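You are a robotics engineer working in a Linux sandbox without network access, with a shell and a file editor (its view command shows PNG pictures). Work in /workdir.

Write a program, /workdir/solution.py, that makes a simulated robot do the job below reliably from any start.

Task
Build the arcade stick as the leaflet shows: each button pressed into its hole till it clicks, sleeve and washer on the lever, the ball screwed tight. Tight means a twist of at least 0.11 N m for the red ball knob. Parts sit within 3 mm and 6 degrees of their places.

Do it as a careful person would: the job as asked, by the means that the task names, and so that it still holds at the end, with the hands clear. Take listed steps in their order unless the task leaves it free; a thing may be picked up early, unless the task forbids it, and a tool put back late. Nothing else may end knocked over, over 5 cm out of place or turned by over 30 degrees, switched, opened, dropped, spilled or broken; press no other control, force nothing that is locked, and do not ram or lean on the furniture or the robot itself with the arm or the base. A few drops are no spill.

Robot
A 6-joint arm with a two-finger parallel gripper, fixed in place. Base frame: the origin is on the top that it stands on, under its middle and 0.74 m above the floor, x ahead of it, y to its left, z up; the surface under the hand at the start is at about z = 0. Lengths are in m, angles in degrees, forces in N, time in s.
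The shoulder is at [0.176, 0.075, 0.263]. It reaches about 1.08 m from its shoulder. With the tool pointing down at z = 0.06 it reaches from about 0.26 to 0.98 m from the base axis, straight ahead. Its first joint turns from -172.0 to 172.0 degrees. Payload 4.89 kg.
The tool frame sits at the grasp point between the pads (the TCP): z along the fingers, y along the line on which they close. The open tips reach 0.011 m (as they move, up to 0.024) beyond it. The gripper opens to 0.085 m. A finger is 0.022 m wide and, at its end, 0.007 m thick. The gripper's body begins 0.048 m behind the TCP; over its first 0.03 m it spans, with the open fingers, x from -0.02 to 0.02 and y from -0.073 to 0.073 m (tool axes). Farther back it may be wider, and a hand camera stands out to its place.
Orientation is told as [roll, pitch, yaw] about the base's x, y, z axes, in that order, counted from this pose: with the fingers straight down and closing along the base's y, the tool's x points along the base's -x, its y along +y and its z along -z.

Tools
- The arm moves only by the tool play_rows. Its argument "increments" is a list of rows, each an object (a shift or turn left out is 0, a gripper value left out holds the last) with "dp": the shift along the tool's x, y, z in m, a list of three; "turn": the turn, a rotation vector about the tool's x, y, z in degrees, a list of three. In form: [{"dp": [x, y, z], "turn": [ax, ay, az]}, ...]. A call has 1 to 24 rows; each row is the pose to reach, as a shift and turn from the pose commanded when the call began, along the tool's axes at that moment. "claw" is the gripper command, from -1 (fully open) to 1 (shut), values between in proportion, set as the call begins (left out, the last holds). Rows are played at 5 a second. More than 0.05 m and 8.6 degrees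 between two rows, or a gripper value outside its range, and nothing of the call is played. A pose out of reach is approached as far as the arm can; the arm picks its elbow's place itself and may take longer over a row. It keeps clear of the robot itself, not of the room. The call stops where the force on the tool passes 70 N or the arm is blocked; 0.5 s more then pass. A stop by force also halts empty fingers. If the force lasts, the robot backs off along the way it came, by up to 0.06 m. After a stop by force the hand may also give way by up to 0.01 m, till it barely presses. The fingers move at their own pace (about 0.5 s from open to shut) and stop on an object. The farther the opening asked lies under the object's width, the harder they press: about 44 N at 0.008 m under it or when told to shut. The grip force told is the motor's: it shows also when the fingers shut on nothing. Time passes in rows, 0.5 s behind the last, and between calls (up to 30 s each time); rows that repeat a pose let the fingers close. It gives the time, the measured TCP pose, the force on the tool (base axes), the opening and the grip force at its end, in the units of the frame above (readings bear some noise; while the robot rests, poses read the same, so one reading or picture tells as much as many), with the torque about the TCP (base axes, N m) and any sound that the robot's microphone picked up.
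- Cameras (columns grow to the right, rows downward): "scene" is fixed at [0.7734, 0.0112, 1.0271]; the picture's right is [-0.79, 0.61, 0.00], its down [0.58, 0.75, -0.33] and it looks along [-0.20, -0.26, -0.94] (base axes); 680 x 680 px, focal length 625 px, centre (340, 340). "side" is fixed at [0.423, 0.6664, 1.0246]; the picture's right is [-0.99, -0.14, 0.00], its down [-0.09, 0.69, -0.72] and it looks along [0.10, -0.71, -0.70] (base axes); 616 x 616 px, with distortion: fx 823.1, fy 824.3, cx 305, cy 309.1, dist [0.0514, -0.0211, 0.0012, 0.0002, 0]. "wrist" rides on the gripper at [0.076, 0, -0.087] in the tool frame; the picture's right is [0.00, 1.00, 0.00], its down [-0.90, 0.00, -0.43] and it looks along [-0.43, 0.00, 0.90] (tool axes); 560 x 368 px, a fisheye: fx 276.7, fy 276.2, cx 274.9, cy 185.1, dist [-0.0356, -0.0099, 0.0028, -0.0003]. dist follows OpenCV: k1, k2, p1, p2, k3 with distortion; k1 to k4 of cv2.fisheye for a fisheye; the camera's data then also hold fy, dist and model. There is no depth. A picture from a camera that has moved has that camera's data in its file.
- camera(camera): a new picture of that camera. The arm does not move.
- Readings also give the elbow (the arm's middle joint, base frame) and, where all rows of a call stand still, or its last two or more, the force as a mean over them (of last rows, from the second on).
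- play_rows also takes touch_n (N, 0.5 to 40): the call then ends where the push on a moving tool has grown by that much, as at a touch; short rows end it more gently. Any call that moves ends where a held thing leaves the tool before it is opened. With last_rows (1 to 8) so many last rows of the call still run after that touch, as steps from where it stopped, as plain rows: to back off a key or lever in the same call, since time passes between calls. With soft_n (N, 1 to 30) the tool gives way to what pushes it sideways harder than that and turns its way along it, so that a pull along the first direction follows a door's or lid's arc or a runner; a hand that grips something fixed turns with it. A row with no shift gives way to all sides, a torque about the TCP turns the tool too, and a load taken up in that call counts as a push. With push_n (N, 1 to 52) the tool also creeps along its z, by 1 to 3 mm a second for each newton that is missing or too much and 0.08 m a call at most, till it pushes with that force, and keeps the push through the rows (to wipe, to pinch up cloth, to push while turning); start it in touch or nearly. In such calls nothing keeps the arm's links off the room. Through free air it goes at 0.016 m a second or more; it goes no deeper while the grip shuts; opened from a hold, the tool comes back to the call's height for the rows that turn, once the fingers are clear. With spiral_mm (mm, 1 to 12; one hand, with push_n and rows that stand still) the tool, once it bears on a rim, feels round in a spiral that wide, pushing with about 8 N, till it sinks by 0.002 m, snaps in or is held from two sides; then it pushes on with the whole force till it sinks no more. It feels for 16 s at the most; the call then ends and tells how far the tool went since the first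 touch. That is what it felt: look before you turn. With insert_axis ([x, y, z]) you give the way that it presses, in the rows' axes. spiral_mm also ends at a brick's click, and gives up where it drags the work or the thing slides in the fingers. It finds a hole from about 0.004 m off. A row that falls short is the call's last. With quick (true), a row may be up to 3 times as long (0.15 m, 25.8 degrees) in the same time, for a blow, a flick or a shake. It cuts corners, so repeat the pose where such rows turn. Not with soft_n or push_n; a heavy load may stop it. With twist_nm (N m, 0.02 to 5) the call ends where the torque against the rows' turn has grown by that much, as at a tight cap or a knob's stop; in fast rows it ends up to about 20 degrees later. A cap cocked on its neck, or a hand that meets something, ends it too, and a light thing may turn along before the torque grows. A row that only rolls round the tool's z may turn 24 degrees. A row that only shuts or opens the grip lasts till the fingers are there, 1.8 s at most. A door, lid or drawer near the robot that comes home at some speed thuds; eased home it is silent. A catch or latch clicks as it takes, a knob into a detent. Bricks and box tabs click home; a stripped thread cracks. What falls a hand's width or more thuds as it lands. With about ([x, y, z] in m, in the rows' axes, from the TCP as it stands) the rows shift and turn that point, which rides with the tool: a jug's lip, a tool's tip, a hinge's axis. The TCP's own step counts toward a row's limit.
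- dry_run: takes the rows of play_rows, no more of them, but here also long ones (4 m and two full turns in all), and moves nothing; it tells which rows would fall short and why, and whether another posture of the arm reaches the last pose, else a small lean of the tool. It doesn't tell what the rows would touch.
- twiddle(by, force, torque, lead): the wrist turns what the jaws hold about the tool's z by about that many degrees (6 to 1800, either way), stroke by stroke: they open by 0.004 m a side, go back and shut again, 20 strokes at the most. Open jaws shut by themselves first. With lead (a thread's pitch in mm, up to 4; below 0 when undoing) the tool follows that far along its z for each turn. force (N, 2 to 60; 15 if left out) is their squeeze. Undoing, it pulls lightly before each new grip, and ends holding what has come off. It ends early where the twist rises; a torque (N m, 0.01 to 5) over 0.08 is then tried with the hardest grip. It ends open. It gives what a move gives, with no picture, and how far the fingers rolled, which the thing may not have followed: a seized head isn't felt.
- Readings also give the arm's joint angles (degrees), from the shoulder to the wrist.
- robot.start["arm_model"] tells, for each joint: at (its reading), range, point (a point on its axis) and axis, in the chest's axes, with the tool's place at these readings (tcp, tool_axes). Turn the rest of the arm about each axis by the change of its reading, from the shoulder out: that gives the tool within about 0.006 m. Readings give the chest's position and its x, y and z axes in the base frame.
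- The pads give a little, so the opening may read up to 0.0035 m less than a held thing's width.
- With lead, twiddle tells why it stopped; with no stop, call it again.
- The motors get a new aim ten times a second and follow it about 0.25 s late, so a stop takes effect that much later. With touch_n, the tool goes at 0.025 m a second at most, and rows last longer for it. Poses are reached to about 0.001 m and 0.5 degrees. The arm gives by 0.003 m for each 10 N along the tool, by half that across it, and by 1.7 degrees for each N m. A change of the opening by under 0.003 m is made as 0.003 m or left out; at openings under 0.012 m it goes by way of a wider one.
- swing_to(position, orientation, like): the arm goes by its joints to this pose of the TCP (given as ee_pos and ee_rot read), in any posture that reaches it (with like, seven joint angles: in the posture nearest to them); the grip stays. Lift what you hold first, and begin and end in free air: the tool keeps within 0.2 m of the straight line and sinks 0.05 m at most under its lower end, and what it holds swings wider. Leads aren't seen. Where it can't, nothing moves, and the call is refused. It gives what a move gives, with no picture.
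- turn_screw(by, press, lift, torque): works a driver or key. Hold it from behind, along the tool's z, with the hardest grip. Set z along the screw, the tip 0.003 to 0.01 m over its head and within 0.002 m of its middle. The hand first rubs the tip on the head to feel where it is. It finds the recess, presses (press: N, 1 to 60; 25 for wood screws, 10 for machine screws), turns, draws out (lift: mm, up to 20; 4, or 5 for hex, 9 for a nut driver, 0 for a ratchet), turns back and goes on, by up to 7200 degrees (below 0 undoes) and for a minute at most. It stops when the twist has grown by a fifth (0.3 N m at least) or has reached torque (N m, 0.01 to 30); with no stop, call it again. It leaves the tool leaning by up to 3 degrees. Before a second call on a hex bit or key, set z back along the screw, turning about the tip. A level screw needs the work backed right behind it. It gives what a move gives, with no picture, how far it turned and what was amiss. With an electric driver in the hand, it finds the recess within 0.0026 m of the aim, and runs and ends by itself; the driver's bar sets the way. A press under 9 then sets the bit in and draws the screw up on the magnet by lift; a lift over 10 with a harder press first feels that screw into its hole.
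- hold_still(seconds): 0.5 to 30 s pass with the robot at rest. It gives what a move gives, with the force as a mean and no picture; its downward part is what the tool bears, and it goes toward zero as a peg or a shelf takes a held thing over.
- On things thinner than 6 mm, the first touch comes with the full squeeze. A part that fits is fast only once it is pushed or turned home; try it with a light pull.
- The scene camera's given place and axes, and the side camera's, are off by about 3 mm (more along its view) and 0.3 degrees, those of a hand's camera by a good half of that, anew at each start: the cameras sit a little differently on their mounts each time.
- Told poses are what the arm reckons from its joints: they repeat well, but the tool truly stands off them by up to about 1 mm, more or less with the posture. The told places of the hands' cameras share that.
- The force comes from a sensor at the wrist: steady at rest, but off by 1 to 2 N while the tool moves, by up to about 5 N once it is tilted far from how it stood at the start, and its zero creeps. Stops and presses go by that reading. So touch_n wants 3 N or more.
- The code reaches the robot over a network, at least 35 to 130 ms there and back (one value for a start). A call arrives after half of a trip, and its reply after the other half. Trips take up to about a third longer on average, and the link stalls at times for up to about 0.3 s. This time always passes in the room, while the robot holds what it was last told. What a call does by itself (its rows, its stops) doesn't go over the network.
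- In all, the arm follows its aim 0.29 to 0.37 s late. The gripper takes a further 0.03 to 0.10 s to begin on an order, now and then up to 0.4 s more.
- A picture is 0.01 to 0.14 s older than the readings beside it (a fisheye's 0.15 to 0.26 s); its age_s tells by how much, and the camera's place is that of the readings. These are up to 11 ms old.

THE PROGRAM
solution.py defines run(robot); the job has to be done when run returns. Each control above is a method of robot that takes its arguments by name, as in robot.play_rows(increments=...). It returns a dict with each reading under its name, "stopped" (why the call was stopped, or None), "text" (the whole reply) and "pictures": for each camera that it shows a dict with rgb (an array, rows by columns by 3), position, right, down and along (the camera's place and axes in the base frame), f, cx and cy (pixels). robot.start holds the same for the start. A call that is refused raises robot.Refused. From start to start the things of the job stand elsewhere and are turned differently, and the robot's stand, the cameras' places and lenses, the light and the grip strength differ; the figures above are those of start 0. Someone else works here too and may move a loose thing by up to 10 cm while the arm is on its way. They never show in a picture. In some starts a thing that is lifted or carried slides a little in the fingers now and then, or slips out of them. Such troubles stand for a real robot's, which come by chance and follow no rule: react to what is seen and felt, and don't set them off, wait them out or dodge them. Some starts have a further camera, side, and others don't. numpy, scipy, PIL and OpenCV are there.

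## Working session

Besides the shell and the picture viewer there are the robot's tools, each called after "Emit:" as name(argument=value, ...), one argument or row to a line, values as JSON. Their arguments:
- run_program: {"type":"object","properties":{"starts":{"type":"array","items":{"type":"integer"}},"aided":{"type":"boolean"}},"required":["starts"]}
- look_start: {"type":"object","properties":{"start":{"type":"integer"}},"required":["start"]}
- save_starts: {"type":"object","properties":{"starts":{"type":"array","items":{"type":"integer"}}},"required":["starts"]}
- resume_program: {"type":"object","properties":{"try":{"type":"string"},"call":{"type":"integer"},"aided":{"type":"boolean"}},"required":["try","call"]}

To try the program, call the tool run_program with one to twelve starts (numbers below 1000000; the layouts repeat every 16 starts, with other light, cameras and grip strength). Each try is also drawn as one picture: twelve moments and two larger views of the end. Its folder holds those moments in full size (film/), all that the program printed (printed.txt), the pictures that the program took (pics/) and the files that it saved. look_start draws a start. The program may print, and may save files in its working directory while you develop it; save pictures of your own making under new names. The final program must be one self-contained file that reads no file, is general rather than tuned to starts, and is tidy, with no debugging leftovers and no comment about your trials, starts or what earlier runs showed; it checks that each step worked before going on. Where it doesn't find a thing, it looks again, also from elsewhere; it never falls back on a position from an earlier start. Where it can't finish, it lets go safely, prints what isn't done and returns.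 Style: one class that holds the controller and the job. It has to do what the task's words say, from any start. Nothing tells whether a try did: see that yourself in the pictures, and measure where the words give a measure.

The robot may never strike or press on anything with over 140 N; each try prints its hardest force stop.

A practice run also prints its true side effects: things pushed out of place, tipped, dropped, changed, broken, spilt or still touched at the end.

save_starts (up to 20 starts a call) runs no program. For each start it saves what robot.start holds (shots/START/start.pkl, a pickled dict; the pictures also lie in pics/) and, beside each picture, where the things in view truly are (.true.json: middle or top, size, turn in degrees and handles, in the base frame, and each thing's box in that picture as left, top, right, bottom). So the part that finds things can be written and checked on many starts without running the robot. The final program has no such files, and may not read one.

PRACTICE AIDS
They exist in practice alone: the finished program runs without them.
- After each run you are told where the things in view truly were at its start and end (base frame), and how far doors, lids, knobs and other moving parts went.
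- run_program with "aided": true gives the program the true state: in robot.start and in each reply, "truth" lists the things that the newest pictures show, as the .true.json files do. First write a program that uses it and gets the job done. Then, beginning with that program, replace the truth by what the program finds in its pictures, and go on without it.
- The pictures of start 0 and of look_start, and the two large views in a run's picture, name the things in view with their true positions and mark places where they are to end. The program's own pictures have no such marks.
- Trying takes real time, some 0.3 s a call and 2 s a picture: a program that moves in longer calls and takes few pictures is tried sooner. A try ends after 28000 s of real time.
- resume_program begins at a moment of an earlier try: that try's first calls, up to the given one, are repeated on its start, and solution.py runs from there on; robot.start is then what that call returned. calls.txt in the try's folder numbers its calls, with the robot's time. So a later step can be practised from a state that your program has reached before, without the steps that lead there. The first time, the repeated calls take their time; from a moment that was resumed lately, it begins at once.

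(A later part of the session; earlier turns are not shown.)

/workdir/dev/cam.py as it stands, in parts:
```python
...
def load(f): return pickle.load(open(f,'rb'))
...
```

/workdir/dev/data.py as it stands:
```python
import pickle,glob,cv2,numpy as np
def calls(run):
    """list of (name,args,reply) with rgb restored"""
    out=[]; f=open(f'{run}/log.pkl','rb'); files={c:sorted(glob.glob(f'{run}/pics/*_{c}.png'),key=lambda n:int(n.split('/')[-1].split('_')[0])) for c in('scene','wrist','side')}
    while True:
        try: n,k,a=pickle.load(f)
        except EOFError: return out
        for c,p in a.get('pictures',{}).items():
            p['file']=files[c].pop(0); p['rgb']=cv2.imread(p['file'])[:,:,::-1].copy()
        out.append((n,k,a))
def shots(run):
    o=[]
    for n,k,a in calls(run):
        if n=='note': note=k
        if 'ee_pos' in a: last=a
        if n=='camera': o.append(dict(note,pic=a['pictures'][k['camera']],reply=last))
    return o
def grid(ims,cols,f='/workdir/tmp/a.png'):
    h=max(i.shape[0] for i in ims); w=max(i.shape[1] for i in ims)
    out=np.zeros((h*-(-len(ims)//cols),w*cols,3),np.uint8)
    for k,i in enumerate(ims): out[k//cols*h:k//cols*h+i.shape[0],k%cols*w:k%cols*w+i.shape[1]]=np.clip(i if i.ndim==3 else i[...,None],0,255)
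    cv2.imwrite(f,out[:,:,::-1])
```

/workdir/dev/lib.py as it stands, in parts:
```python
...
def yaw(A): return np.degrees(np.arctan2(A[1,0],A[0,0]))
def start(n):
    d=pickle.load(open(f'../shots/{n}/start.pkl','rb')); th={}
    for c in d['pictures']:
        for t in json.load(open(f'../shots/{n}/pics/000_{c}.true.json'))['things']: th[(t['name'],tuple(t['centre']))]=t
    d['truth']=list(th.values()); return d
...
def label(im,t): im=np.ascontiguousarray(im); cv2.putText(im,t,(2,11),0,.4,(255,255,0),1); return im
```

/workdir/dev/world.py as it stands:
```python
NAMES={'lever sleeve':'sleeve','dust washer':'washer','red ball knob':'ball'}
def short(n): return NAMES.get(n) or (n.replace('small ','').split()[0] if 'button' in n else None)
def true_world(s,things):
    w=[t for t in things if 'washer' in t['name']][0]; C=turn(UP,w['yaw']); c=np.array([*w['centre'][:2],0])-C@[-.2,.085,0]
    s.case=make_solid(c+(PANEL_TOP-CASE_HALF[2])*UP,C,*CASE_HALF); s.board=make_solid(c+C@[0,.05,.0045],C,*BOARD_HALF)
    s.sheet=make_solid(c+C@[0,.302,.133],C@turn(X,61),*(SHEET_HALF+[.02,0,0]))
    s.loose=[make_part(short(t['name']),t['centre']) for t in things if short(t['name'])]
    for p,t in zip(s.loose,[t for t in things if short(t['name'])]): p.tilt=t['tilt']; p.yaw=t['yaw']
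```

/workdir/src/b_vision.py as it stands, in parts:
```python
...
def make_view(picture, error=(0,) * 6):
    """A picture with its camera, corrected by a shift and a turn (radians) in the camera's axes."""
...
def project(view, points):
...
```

View /workdir/runs/012_start4/film.png

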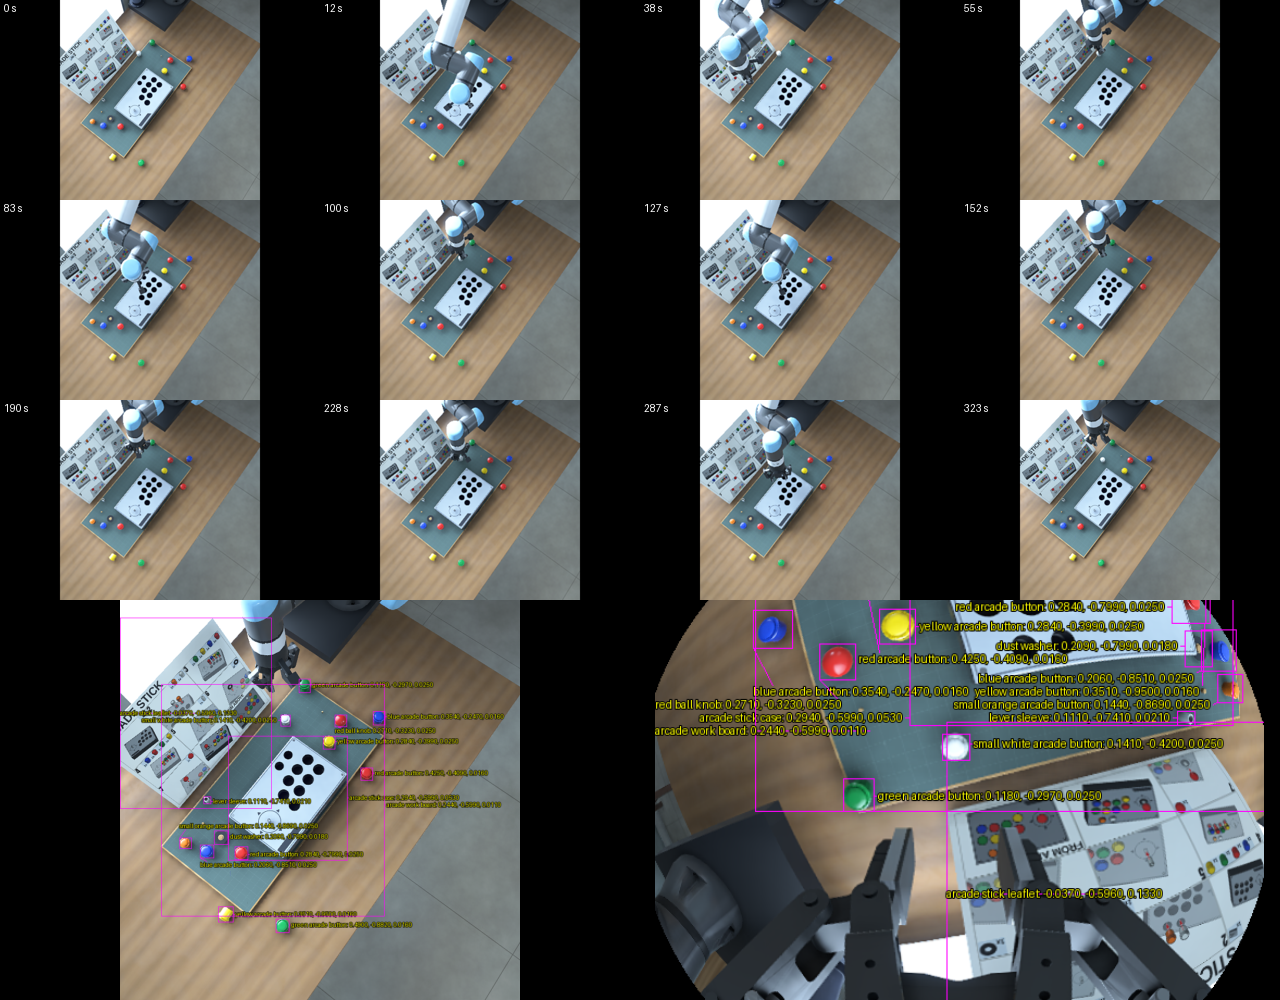

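```bash
cd /workdir
cd dev; cat > t18.py <<'E'
from lib import *
C=[c for c in calls('../runs/012_start9') if c[0]!='note']
for i in range(52,63):
    n,k,a=C[i]
    if n=='play_rows': print(i,len(k['increments']),a['ee_pos'],a['ee_rot'],a['joint angles'],a['elbow'],a['wrist_force'],a['stopped'])
print(C[60][2]['text'])
print(C[0][2]['arm_model'])
print([(t['name'],t['centre'],t.get('size')) for t in C[0][2]['truth']])
E
python3 t18.py; ls ../runs/012_start9/film; cat ../runs/012_start9/printed.txt | head -40
```

```text
52 4 [0.325, -0.4992, 0.1175] [-0.1, -0.1, -74.8] [-75.7, 25.4, 0.0, 111.8, 137.3, 90.1, -0.9] [0.1121, -0.175, 0.647] [-0.8, 0.3, 0.1] None
53 12 [0.3124, -0.2393, 0.1275] [0.2, 0.1, -60.3] [-66.3, -1.1, 0.0, 145.4, 144.2, 89.8, -6.0] [0.0629, 0.0099, 0.688] [-0.2, 0.0, 0.3] None
55 20 [0.2943, -0.2144, 0.1004] [-12.9, -22.2, 166.4] [-61.6, 11.1, 0.0, 133.5, 120.0, 97.1, 136.1] [0.1049, -0.0691, 0.6801] [0.3, 0.3, -0.6] None
56 3 [0.2921, -0.2117, 0.0994] [-7.6, -27.1, 151.9] [-61.1, 12.4, 0.0, 132.3, 117.6, 97.8, 150.7] [0.11, -0.076, 0.6779] [0.0, 0.1, -0.5] None
60 6 [0.3328, -0.1916, 0.2184] [-0.4, -1.8, 149.8] [-58.4, -16.2, 0.0, 138.2, 120.2, 90.5, 151.8] [0.0039, 0.105, 0.6708] [-0.5, 0.4, -0.3] stopped in row 6: the arm was blocked (upper arm on something outside); the commanded pose is now the measured one
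61 8 [0.1228, -0.3374, 0.1533] [-38.1, -19.6, 156.9] [-98.3, 17.3, 0.0, 116.1, 91.5, 95.5, 113.8] [0.0491, -0.126, 0.6691] [0.7, 0.4, -1.2] None
time_s: 93.4
ee_pos: [0.3328, -0.1916, 0.2184]
ee_rot: [-0.4, -1.8, 149.8]
wrist_force: [-0.5, 0.4, -0.3]
moment: [-0.06, -0.07, 0.0]
finger_gap: 0.0599
grasp_force: 0.0
joint angles: [-58.4, -16.2, 0.0, 138.2, 120.2, 90.5, 151.8]
elbow: [0.0039, 0.105, 0.6708]
joints allow a turn about the tool's z of: [20.0, -320.0]
the upper arm leant on something, up to 60 N
chest position: [0.0001, 0.0, 0.2631]
chest axes: [[1.0, 0.0, 0.0], [0.0, 1.0, 0.0], [0.0, 0.0, 1.0]]
hardest press of base, trunk or arm so far: 45 N
stops so far: 1
stopped in row 6: the arm was blocked (upper arm on something outside); the commanded pose is now the measured one
{'at': [-113.16, 1.74, 0.0, 101.46, 103.19, 90.07, -113.21], 'range': [[-170.0, 170.0], [-95.0, 112.0], [0.0, 0.0], [2.0, 164.0], [-66.0, 273.0], [-170.0, 170.0], [-175.0, 175.0]], 'point': [[0.06, 0.0, 0.0], [0.1869, -0.0543, 0.0], [0.1869, -0.0543, 0.0], [0.0614, -0.0146, 0.4248], [-0.0887, -0.3655, 0.3353], [0.0281, -0.4154, 0.3353], [-0.0114, -0.5073, 0.2353]], 'axis': [[0.0, 0.0, 1.0], [0.9194, -0.3932, 0.0], [0.0, 0.0, 0.0], [0.9194, -0.3932, 0.0], [-0.9194, 0.3932, 0.0], [0.3932, 0.9194, 0.0002], [-0.001, 0.0007, -1.0]], 'slides': [False, False, False, False, False, False, False], 'tcp': [-0.0115, -0.5072, 0.0933], 'tool_axes': [[-1.0, -0.001, 0.001], [-0.001, 1.0, 0.0007], [-0.001, 0.0007, -1.0]]}
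[('lever sleeve', [0.441, -0.259, 0.021], [0.014, 0.014, 0.023]), ('dust washer', [0.34, -0.25, 0.018], [0.038, 0.038, 0.002]), ('red arcade button', [0.103, -0.671, 0.016], [0.034, 0.034, 0.032]), ('blue arcade button', [0.427, -0.177, 0.025], [0.034, 0.034, 0.032]), ('yellow arcade button', [0.002, -0.232, 0.016], [0.034, 0.034, 0.032]), ('green arcade button', [0.423, -0.689, 0.025], [0.034, 0.034, 0.032]), ('yellow arcade button', [0.386, -0.57, 0.025], [0.034, 0.034, 0.032]), ('green arcade button', [0.246, -0.132, 0.025], [0.034, 0.034, 0.032]), ('red arcade button', [0.405, -0.331, 0.025], [0.034, 0.034, 0.032]), ('blue arcade button', [0.183, -0.808, 0.016], [0.034, 0.034, 0.032]), ('small white arcade button', [0.446, -0.49, 0.025], [0.028, 0.028, 0.032]), ('small orange arcade button', [0.287, -0.196, 0.025], [0.028, 0.028, 0.032]), ('red ball knob', [0.331, -0.877, 0.016], [0.035, 0.035, 0.033]), ('arcade stick case', [0.255, -0.45, 0.053], [0.29, 0.19, 0.088])]
00_0s.png
01_29s.png
02_74s.png
03_101s.png
04_167s.png
05_236s.png
06_367s.png
07_509s.png
08_636s.png
09_747s.png
10_924s.png
11_1025s.png
One look is left out: stopped in row 6: the arm was blocked (upper arm on something outside); the commanded pose is now the measured one.
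The arcade stick is built.
done 13 calls 629 robot 1025s real 936s cpu 82s
```

View /workdir/runs/012_start9/film.png

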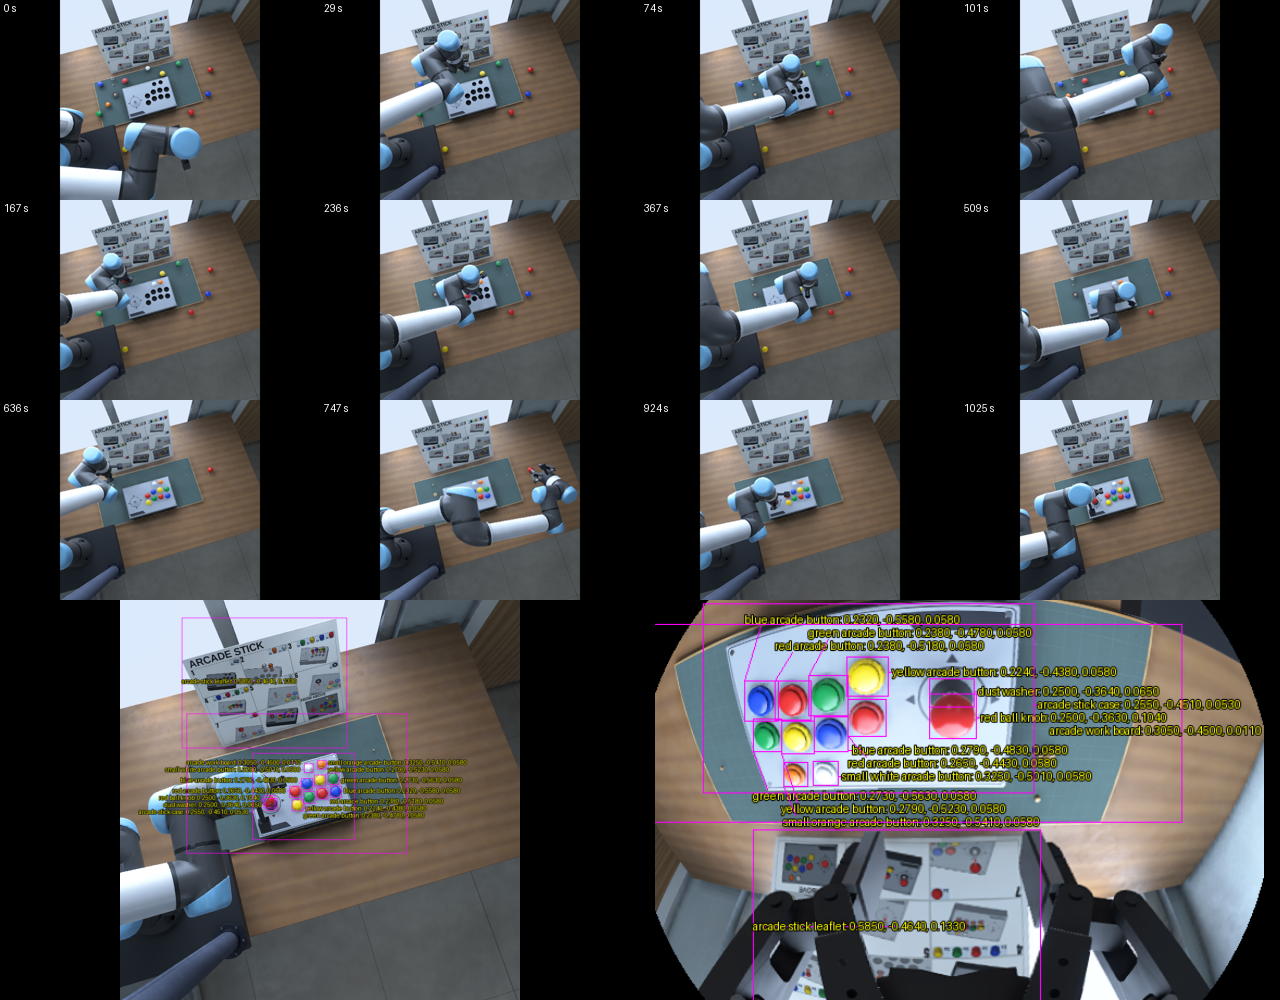

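```bash
cd /workdir; cd dev; cat > t19.py <<'E'
from lib import *
for n in range(32):
    d=start(n); w=Record(); true_world(w,d['truth'])
    print(n,'case',w.case.centre[:2].round(2),round(yaw(w.case.axes)),'scene',np.round(d['pictures']['scene']['position'],2),'side',np.round(d['pictures']['side']['position'],2) if 'side' in d['pictures'] else None,d['joint angles'][:2])
import glob,pickle
for r in sorted(glob.glob('../runs/01[012]*')):
    f=open(r+'/log.pkl','rb'); J=[]
    while True:
        try: n,k,a=pickle.load(f)
        except EOFError: break
        if 'joint angles' in a: J.append(a['joint angles'][:2])
    J=np.array(J); print(r,J[np.argsort(J[:,1])[:3]].tolist(), J[:,0].min(),J[:,0].max())
E
python3 t19.py
```

```text
0 case [ 0.56 -0.29] 135 scene [0.77 0.01 1.03] side [0.42 0.67 1.02] [-56.9, 0.5]
1 case [ 0.6  -0.16] -180 scene [0.7  0.39 1.45] side [0.07 0.36 0.88] [-78.7, 18.7]
2 case [ 0.6 -0.2] -180 scene [ 0.59 -0.01  1.07] side [1.16 0.28 0.72] [-61.9, 4.6]
3 case [ 0.55 -0.26] -180 scene [0.56 0.11 1.02] side [1.14 0.19 0.69] [-51.4, -10.8]
4 case [ 0.29 -0.6 ] 90 scene [ 0.53 -0.77  1.18] side [ 0.98 -1.2   1.2 ] [-7.6, 10.2]
5 case [ 0.6 -0.2] -180 scene [0.77 0.02 1.04] side [0.03 0.4  0.62] [-10.9, 1.3]
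6 case [ 0.6 -0.2] 180 scene [0.37 0.16 1.35] side [1.1  0.37 1.14] [-78.1, 7.7]
7 case [ 0.6 -0.2] -180 scene [0.47 0.15 1.07] side [1.07 0.26 0.85] [-63.1, 11.3]
8 case [ 0.6 -0.2] -180 scene [0.77 0.2  1.08] side [ 0.93 -0.61  0.9 ] [-74.4, -9.3]
9 case [ 0.26 -0.45] -90 scene [ 0.03 -0.45  1.08] side [-0.26 -1.7   1.24] [-113.2, 1.7]
10 case [ 0.6 -0.2] -180 scene [ 0.76 -0.01  1.04] side [ 1.17 -0.57  0.73] [-18.1, -6.8]
11 case [ 0.49 -0.36] 135 scene [ 0.59 -0.08  1.06] side [ 1.27 -0.34  1.21] [-78.8, 10.4]
12 case [ 0.55 -0.2 ] -180 scene [0.56 0.05 1.03] side [1.13 0.3  0.62] [-77.0, -3.1]
13 case [ 0.6 -0.1] 180 scene [ 0.87 -0.21  1.02] side [1.1  0.39 0.82] [-23.0, 9.4]
14 case [ 0.6 -0.2] 180 scene [0.41 0.07 1.02] side [1.18 0.09 0.8 ] [-66.7, -10.8]
15 case [ 0.6 -0.1] 180 scene [0.55 0.23 1.04] side [ 1.08 -0.37  0.87] [-63.2, -3.1]
16 case [ 0.56 -0.29] 135 scene [ 0.85 -0.27  1.04] side [0.57 0.77 0.92] [-19.7, -16.7]
17 case [ 0.6  -0.16] -180 scene [0.82 0.11 1.08] side [ 0.8  -0.53  0.94] [-7.4, -4.9]
18 case [ 0.6 -0.2] -180 scene [0.8  0.   1.04] side [ 0.82 -0.63  0.92] [-16.9, -0.8]
19 case [ 0.55 -0.26] -180 scene [0.71 0.22 1.34] side [ 1.02 -0.08  0.91] [-52.7, -2.2]
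20 case [ 0.29 -0.6 ] 90 scene [ 0.7  -0.52  1.55] side [ 0.59 -1.1   0.99] [-7.6, 10.2]
21 case [ 0.6 -0.2] -180 scene [ 0.41 -0.27  1.4 ] side [1.14 0.19 0.81] [-32.1, 14.6]
22 case [ 0.6 -0.2] 180 scene [0.64 0.07 1.04] side [1.2  0.06 0.77] [-68.0, -2.4]
23 case [ 0.6 -0.2] -180 scene [0.5  0.04 1.15] side [1.1  0.13 0.96] [-93.2, 1.9]
24 case [ 0.6 -0.2] -180 scene [0.65 0.33 1.43] side [-0.44 -0.5   0.94] [-4.5, 14.2]
25 case [ 0.26 -0.45] -90 scene [-0.03 -0.53  1.07] side [-0.28 -1.22  1.1 ] [-43.5, -0.2]
26 case [ 0.6 -0.2] -180 scene [0.58 0.07 1.09] side [1.16 0.38 1.2 ] [6.4, 10.6]
27 case [ 0.49 -0.36] 135 scene [ 0.82 -0.22  1.03] side [0.54 0.47 0.63] [-35.2, 3.9]
28 case [ 0.55 -0.2 ] -180 scene [0.8  0.19 1.32] side [1.05 0.34 0.66] [-49.1, -2.1]
29 case [ 0.6 -0.1] 180 scene [0.74 0.13 1.06] side [ 0.94 -0.45  0.88] [-51.2, -2.7]
30 case [ 0.6 -0.2] 180 scene [ 0.62 -0.02  1.07] side [1.06 0.3  0.79] [-81.3, -10.5]
31 case [ 0.6 -0.1] 180 scene [0.82 0.28 1.39] side [1.16 0.52 0.67] [-36.6, -10.0]
../runs/010_start15 [[-21.9, -37.3], [-63.5, -20.3], [-66.7, -7.5]] -98.4 -6.1
../runs/010_start2 [[-45.5, -37.3], [-70.2, -7.4], [-66.1, 0.0]] -83.0 -16.0
../runs/010_start4 [[-96.5, -6.7], [-59.6, 4.4], [-99.2, 4.7]] -104.1 -7.6
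../runs/010_start7 [[-45.6, -37.2], [-70.2, -7.6], [-45.7, -6.4]] -93.2 -9.8
../runs/010_start8 [[-45.0, -36.9], [-74.4, -9.3], [-69.9, -7.8]] -94.9 -9.6
../runs/010_start9 [[-60.2, -17.6], [-75.9, -9.6], [-81.0, -4.1]] -113.2 -45.0
../runs/011_start0 [[-16.6, -52.3], [-94.8, -37.4], [-59.9, -28.7]] -94.8 5.0
../runs/011_start1 [[-29.0, -19.5], [-71.4, -8.0], [-33.1, -5.0]] -95.8 4.6
../runs/011_start5 [[-8.6, -44.5], [-7.8, -43.5], [-7.3, -43.2]] -98.9 -1.8
../runs/012_start13 [[-26.3, -26.6], [9.3, -16.9], [-64.6, -10.9]] -72.3 9.4
../runs/012_start15 [[-24.2, -38.2], [-64.2, -19.5], [-71.5, -3.9]] -95.2 9.6
../runs/012_start2 [[-43.2, -34.3], [-69.4, -7.0], [50.6, -6.0]] -94.8 50.6
../runs/012_start3 [[-64.5, -35.2], [-51.4, -10.8], [-50.6, -6.8]] -97.7 -8.9
../runs/012_start4 [[-96.6, -6.9], [-100.1, -6.1], [-60.0, 4.1]] -104.4 -7.6
../runs/012_start7 [[-44.5, -36.0], [-69.8, -7.3], [-68.0, -3.5]] -91.7 0.2
../runs/012_start8 [[-44.7, -38.4], [-74.4, -9.3], [-70.4, -8.8]] -94.4 -3.0
../runs/012_start9 [[-58.4, -16.2], [-58.8, -15.6], [-89.9, -10.5]] -113.2 -22.4
```

View /workdir/start0/pics/000_side.png

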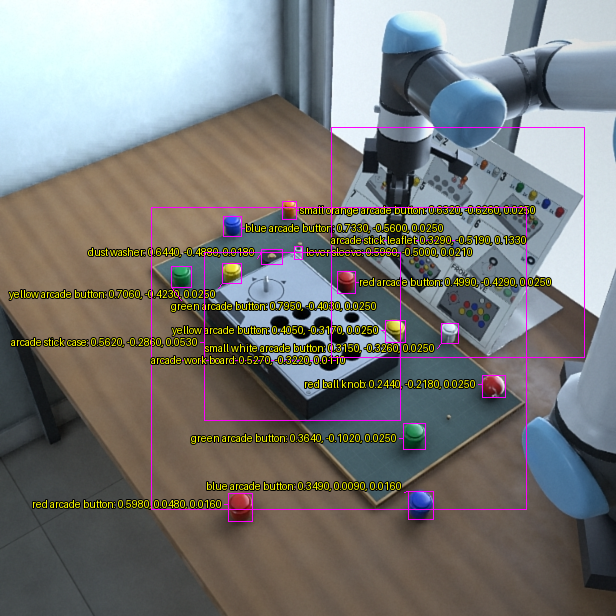

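```bash
cd /workdir/dev; cat > t20.py <<'E'
from lib import *
ims=[]
for n,cam in [(0,'side'),(9,'side'),(25,'side'),(4,'side'),(24,'side'),(1,'scene'),(20,'scene'),(6,'scene'),(31,'scene')]:
    d=start(n); w=Record(); true_world(w,d['truth']); v=make_view(d['pictures'][cam]); im=d['pictures'][cam]['rgb'].copy()
    c=w.case.centre*[1,1,0]
    def seg(a,b,col):
        P=c+np.linspace(a,b,60)@w.case.axes.T; P=P[(P-v.origin)@v.axes[:,2]>.1]
        cv2.polylines(im,[project(v,P).round().astype(np.int32)],False,col,1)
    for z,col in((0,(255,0,0)),(-.74,(0,255,0))):
        seg([-.68,-1.5,z],[-.68,.45,z],col); seg([-.68,.45,z],[1.5,.45,z],col)
    seg([-.68,.45,-.74],[-.68,.45,1],(255,255,0))
    ims.append(label(cv2.resize(im,(440,440),interpolation=cv2.INTER_AREA),f'{n} {cam}'))
grid(ims,3)
E
python3 t20.py
```

```text
(no output)
```

View /workdir/tmp/a.png

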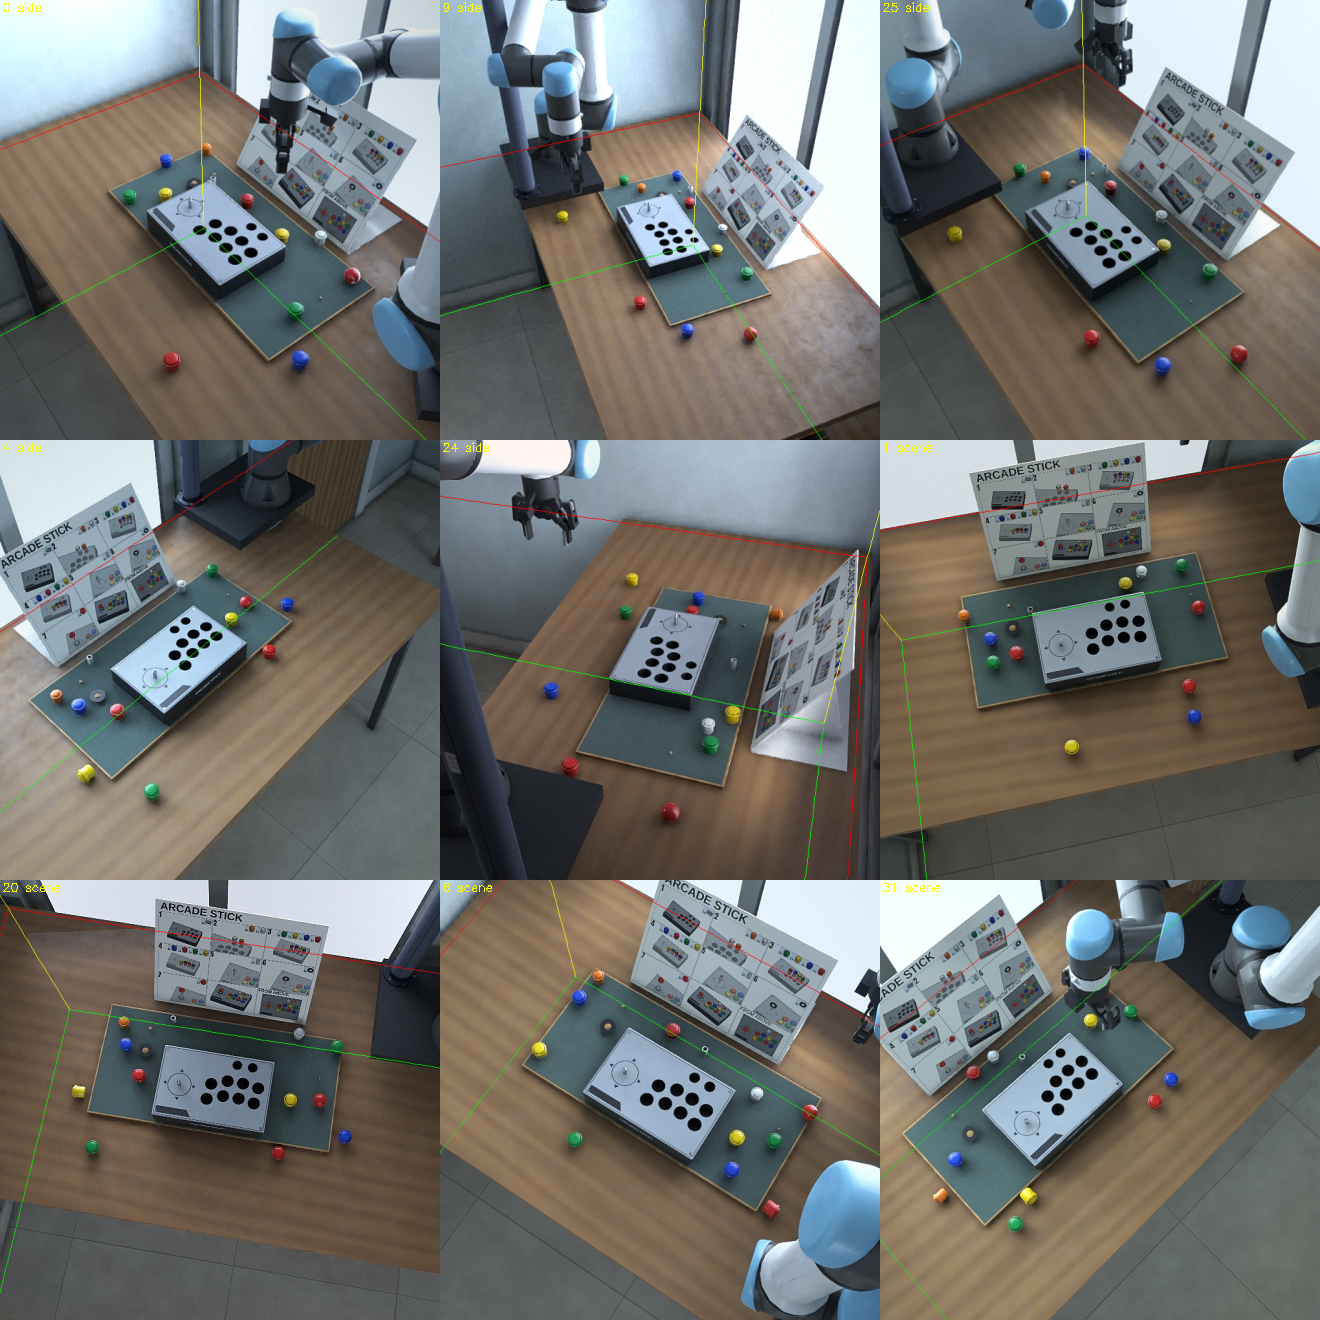

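```bash
cd /workdir
cd dev; cat t13.py; grep -h -c . ../runs/012*/trace.txt; for r in 2 8; do echo == $r; grep -n -A22 "inspect(.*ball" ../runs/012_start$r/trace.txt | cut -c1-170 | tail -75; done
```

```text
from lib import *
ims=[]
for run in sys.argv[2:]:
    for s,a,n,B,A in events(run,'track_load'):
        name=s.load.name
        if sys.argv[1]!='all' and name not in sys.argv[1].split(','): continue
        v=pview(s,B[-1]); p0=s.held(); t=tpart(B[-1],name,p0.centre); f0=fit_part([v],p0,np.c_[s.axes.T[:2],np.zeros((2,3))]*MM)
        try: s.track_load(v)
        except RuntimeError as e: print(e)
        p=s.held()
        print(run,n,name,'%.2f'%f0.score,*(( ((p0.centre-t['centre'])@s.axes*1e3).round(1),((p.centre-t['centre'])@s.axes*1e3).round(1),t['tilt']) if t else [((p.centre-p0.centre)@s.axes*1e3).round(1)]),angle_between(p.axis,UP).round())
        ims.append(label(crop(v,p0.centre,.03,220,[p]),f'{run[4:]} {n}'))
grid(ims[:36],6)
148
152
218
155
84
158
198
165
== 2
39-  #159-169 press_button(blue) -> None 
40-  #139-169 mount(blue) -> None ==== t=266
41-  #169-174 inspect(<yellow [ 524.2 -339.4   25. ] t0 s0.86>) -> <yellow [ 529.9 -340.9   25. ] t0 s0.87> 
--
95:  #358-363 inspect(<red [ 364.8 -320.    25. ] t0 s0.92>) -> <ball [ 364.9 -319.3   24.7] t0 s0.92> 
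96-  #363-369 inspect(<red [ 804.3 -396.4   25. ] t0 s0.84>) -> <red [ 801.4 -396.    25. ] t0 s0.81> 
97-  #377-377 track_load(.) -> 0.0033 load [-3.   0.2 26. ] -11 gap 0.0335
98-  #369-377 pick(<red [ 801.4 -396.    25. ] t0 s0.81>) -> None load [-3.   0.2 26. ] -11 gap 0.0335
99-  #379-379 track_load(.) -> 0.0002 load [-3.   0.3 26. ] -11 gap 0.0335
100-  #377-384 set_down() -> None 
101-  #384-388 inspect(<red [ 707.  -359.    26.1] t0 s2.00>) -> <red [ 706.6 -359.7   25. ] t0 s0.90> 
102-  #398-398 track_load(.) -> 0.0002 load [ 0.1  0.3 24.8] 0 gap 0.0331
103-  #388-398 pick(<red [ 706.6 -359.7   25. ] t0 s0.90>) -> None load [ 0.1  0.3 24.8] 0 gap 0.0331
104-  #400-400 track_load(.) -> 0.0001 load [ 0.1  0.3 24.8] 0 gap 0.0331
105-  #400-400 track_case(.) -> 0.0003 
106-  #398-403 insert([ 0.067 -0.017  0.   ]) -> None ('<red [ 533.9 -188.7   74.5] t0 s0.00>', array([ 0.5, -1. ,  0.4]))
107-  #405-414 press_button(red) -> None 
108-  #358-414 mount(red) -> None ==== t=668
109-  #414-418 inspect(<blue [ 949.2 -348.7   16. ] t0 s0.88>) -> <blue [ 949.4 -349.7   16.3] t82 s0.79> 
110-  #425-425 track_load(.) -> 0.0001 load [-8.   0.1 15.4] 98 gap 0.0331
111-  #418-425 pick(<blue [ 949.4 -349.7   16.3] t82 s0.79>) -> None load [-8.   0.1 15.4] 98 gap 0.0331
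112-  #427-427 track_load(.) -> 0.0014 load [-8.9  0.2 16.5] 101 gap 0.0331
113-  #425-432 set_down() -> None 
114-  #432-437 inspect(<blue [ 706.  -358.1   25.2] t83 s2.00>) -> <blue [ 706.4 -358.    25.7] t84 s0.80> 
115-  #444-444 track_load(.) -> 0.0021 load [-1.8  0.1 26.6] -52 gap 0.0331
116-  #437-444 pick(<blue [ 706.4 -358.    25.7] t84 s0.80>) -> None load [-1.8  0.1 26.6] -52 gap 0.0331
117-  #447-447 track_load(.) -> 0.0058 load [-4.6  0.2 31.7] -53 gap 0.0331
--
169:  #580-585 inspect(<red [ 366.7 -317.2   25. ] t0 s0.93>) -> <ball [ 364.7 -319.5   25.2] t0 s0.91> 
170-  #585-591 find_flat(<ball [ 364.7 -319.6   25.1] t0 s0.91>) -> True 
171-  #598-598 track_load(.) -> 0.0001 load [-0.3  0.1 12. ] 0 gap 0.0348
172-  #591-598 pick(<ball [ 364.7 -319.6   25.1] t0 s0.91>) -> None load [-0.3  0.1 12. ] 0 gap 0.0348
173-  #600-600 track_load(.) -> 0.0001 load [-0.3  0.2 12. ] 0 gap 0.0348
174-  #600-600 track_case(.) -> 0.0009 
175-  #605-605 track_load(.) -> 0.0000 load [-0.2  0.2 12. ] 0 gap 0.0348
176-  #605-605 track_case(.) -> 0.0005 
177-  #612-612 track_load(.) -> 0.0001 load [-0.3  0.3 12. ] 0 gap 0.0348
178-  #612-612 track_case(.) -> 0.0007 
179-  #617-617 track_load(.) -> 0.0001 load [-0.1  0.3 12. ] 0 gap 0.0348
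180-  #617-617 track_case(.) -> 0.0003 
181-  #626-626 track_load(.) -> 0.0000 load [-0.1  0.3 12. ] 0 gap 0.0348
182-  #626-626 track_case(.) -> 0.0004 
183-  #631-631 track_load(.) -> 0.0001 load [-0.1  0.4 12. ] 0 gap 0.0348
184-  #631-631 track_case(.) -> 0.0004 
185-  #598-634 insert([-0.088 -0.005  0.   ]) !! it does not go in
186-  #580-634 mount(ball,[-0.088 -0.005  0.   ],False) !! it does not go in
187-Step 13 (ball): it does not go in.
188-  #638-638 track_load(.) -> 0.0019 load [-0.5  0.3 13.8] 12 gap 0.0345
189-  #636-643 set_down() -> None 
190-  #634-643 recover() -> None 
191-  #648-648 track_case(.) -> 0.0009 
--
194:  #648-653 inspect(<ball [ 406.9 -359.1   25. ] t0 s2.00>) -> <ball [ 410.2 -361.8   24.8] t0 s0.84> 
195-  #653-662 find_flat(<ball [ 410.1 -361.9   25. ] t0 s0.84>) -> True 
196-  #669-669 track_load(.) -> 0.0001 load [-0.3  0.1 11.9] -0 gap 0.0345
197-  #662-669 pick(<ball [ 410.1 -361.9   25. ] t0 s0.84>) -> None load [-0.3  0.1 11.9] -0 gap 0.0345
198-  #671-671 track_load(.) -> 0.0001 load [-0.4  0.2 11.9] -0 gap 0.0345
199-  #671-671 track_case(.) -> 0.0007 
200-  #669-677 insert([-0.088 -0.005  0.   ]) -> None ('<ball [ 688.4 -198.6  110.1] t0 s0.00>', array([ 0.7, -1.6, -1.4]))
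201-  #684-685 twist() -> -0.0200 
202-  #693-694 twist() -> -0.0200 
203-  #702-703 twist() -> -0.0200 
204-  #710-711 twist() -> 0.0000 
205-  #716-717 twist() -> -0.0100 
206-  #725-726 twist() -> -0.0200 
207-  #733-734 twist() -> -0.0100 
208-  #737-738 twist() -> -0.1800 
209-  #739-740 twist() -> 0.1600 
210-  #741-742 twist() -> 0.1700 
211-  #743-744 twist() -> 0.2300 
212-  #677-746 screw_ball(0.0060) -> None 
213-  #750-751 track_case(.) -> 0.0005 
214-      in place 0.8591698116862747 0.85694885 [-0.0002 -0.0003  0.0003]
215-  #746-751 sight_in_place(ball) -> 0.0003 
216-  #643-751 mount(ball) -> None ==== t=1239
== 8
127:  #477-481 inspect(<red [ 185.2 -330.8   16. ] t0 s0.93>) -> <ball [ 189.4 -328.1   17.6] t0 s0.80> 
128-  #481-487 find_flat(<ball [ 189.6 -328.6   17.9] t54 s0.80>) -> True 
129-  #495-495 track_load(.) -> 0.0023 load [ 1.8 -0.1 15.6] 35 gap 0.0344
130-  #487-495 pick(<ball [ 189.6 -328.6   17.9] t54 s0.80>) -> None load [ 1.8 -0.1 15.6] 35 gap 0.0344
131-  #497-497 track_load(.) -> 0.0008 load [ 2.6  0.  15.6] 35 gap 0.0344
132-  #495-502 set_down() -> None 
133:  #502-506 inspect(<ball [ 315.1 -373.9   26.3] t45 s2.00>) -> <ball [ 317.9 -373.6   26.2] t0 s0.88> 
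134-  #506-512 find_flat(<ball [ 318.  -373.7   26.5] t42 s0.88>) -> True 
135-  #520-520 track_load(.) -> 0.0006 load [-4.1  0.  14.3] 11 gap 0.0344
136-  #512-520 pick(<ball [ 318.  -373.7   26.5] t42 s0.88>) -> None load [-4.1  0.  14.3] 11 gap 0.0344
137-  #522-522 track_load(.) -> 0.0001 load [-4.1  0.1 14.3] 11 gap 0.0344
138-  #520-527 set_down() -> None 
139:  #527-532 inspect(<ball [ 344.7 -373.4   26.8] t0 s2.00>) -> <ball [ 353.3 -371.3   26.2] t0 s0.91> 
140-  #532-545 find_flat(<ball [ 353.4 -371.2   26.4] t0 s0.91>) -> False 
141-  #552-552 track_load(.) -> 0.0000 load [ 0.1 -0.  12.5] -0 gap 0.0344
142-  #545-552 pick(<ball [ 353.4 -371.2   26.4] t0 s0.91>) -> None load [ 0.1 -0.  12.5] -0 gap 0.0344
143-  #554-554 track_load(.) -> 0.0001 load [ 0.2 -0.  12.5] -0 gap 0.0344
144-  #554-554 track_case(.) -> 0.0005 
145-  #563-563 track_load(.) -> 0.0001 load [ 0.  -0.1 12.5] -0 gap 0.0344
146-  #563-563 track_case(.) -> 0.0002 
147-  #568-568 track_load(.) -> 0.0001 load [-0.  -0.1 12.5] -0 gap 0.0344
148-  #568-568 track_case(.) -> 0.0002 
149-  #573-573 track_load(.) -> 0.0000 load [-0.1 -0.1 12.5] -0 gap 0.0344
150-  #573-573 track_case(.) -> 0.0001 
151-  #581-581 track_load(.) -> 0.0000 load [-0.1 -0.1 12.5] -0 gap 0.0344
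152-  #581-581 track_case(.) -> 0.0001 
153-  #586-586 track_load(.) -> 0.0001 load [-0.1 -0.1 12.5] -0 gap 0.0344
154-  #586-586 track_case(.) -> 0.0007 
155-  #552-589 insert([-0.088 -0.005  0.   ]) !! it does not go in
156-  #477-589 mount(ball,[-0.088 -0.005  0.   ],False) !! it does not go in
157-Step 13 (ball): it does not go in.
158-  #593-593 track_load(.) -> 0.0001 load [-0.  -0.1 12.5] -0 gap 0.0344
159-  #591-598 set_down() -> None 
160-  #589-598 recover() -> None 
161-  #602-602 track_case(.) -> 0.0010 
--
164:  #602-606 inspect(<ball [ 510.7 -373.7   26.3] t0 s2.00>) -> <ball [ 511.2 -373.2   26.1] t0 s0.92> 
165-  #606-618 find_flat(<ball [ 511.1 -373.3   26.4] t72 s0.92>) -> True 
166-  #626-626 track_load(.) -> 0.0030 load [-8.7 -0.  19.1] -35 gap 0.0344
167-  #618-626 pick(<ball [ 511.1 -373.3   26.4] t72 s0.92>) -> None load [-8.7 -0.  19.1] -35 gap 0.0344
168-  #628-628 track_load(.) -> 0.0020 load [-10.3   0.1  20.3] -24 gap 0.0344
169-  #626-633 set_down() -> None 
170:  #633-638 inspect(<ball [ 510.7 -373.6   24.3] t0 s2.00>) -> <ball [ 508.1 -377.    25.6] t0 s0.88> 
171-  #638-653 find_flat(<ball [ 508.  -377.    25.4] t0 s0.88>) -> False 
172-  #661-661 track_load(.) -> 0.0000 load [ 0.1 -0.  12. ] -0 gap 0.0344
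173-  #653-661 pick(<ball [ 508.  -377.    25.4] t0 s0.88>) -> None load [ 0.1 -0.  12. ] -0 gap 0.0344
174-  #663-663 track_load(.) -> 0.0001 load [ 0.1 -0.  12. ] -0 gap 0.0344
175-  #663-663 track_case(.) -> 0.0004 
176-  #672-672 track_load(.) -> 0.0001 load [ 0.2  0.  12. ] -0 gap 0.0344
177-  #672-672 track_case(.) -> 0.0005 
178-  #681-681 track_load(.) -> 0.0031 load [-0.9  0.1 14.9] -1 gap 0.0347
179-  #681-681 track_case(.) -> 0.0007 
180-  #661-687 insert([-0.088 -0.005  0.   ]) -> None ('<ball [ 688.4 -199.3  108.3] t0 s0.00>', array([-0.4,  0. ,  0.7]))
181-  #694-695 twist() -> 0.0000 
182-  #703-704 twist() -> 0.0000 
183-  #709-710 twist() -> 0.0100 
184-  #714-715 twist() -> 0.0100 
185-  #719-720 twist() -> 0.0100 
186-  #724-725 twist() -> 0.0200 
187-  #729-730 twist() -> 0.0100 
188-  #733-734 twist() -> -0.1600 
189-  #735-736 twist() -> 0.1800 
190-  #737-738 twist() -> 0.1900 
191-  #739-740 twist() -> 0.3900 
192-  #687-742 screw_ball(0.0060) -> None 
```

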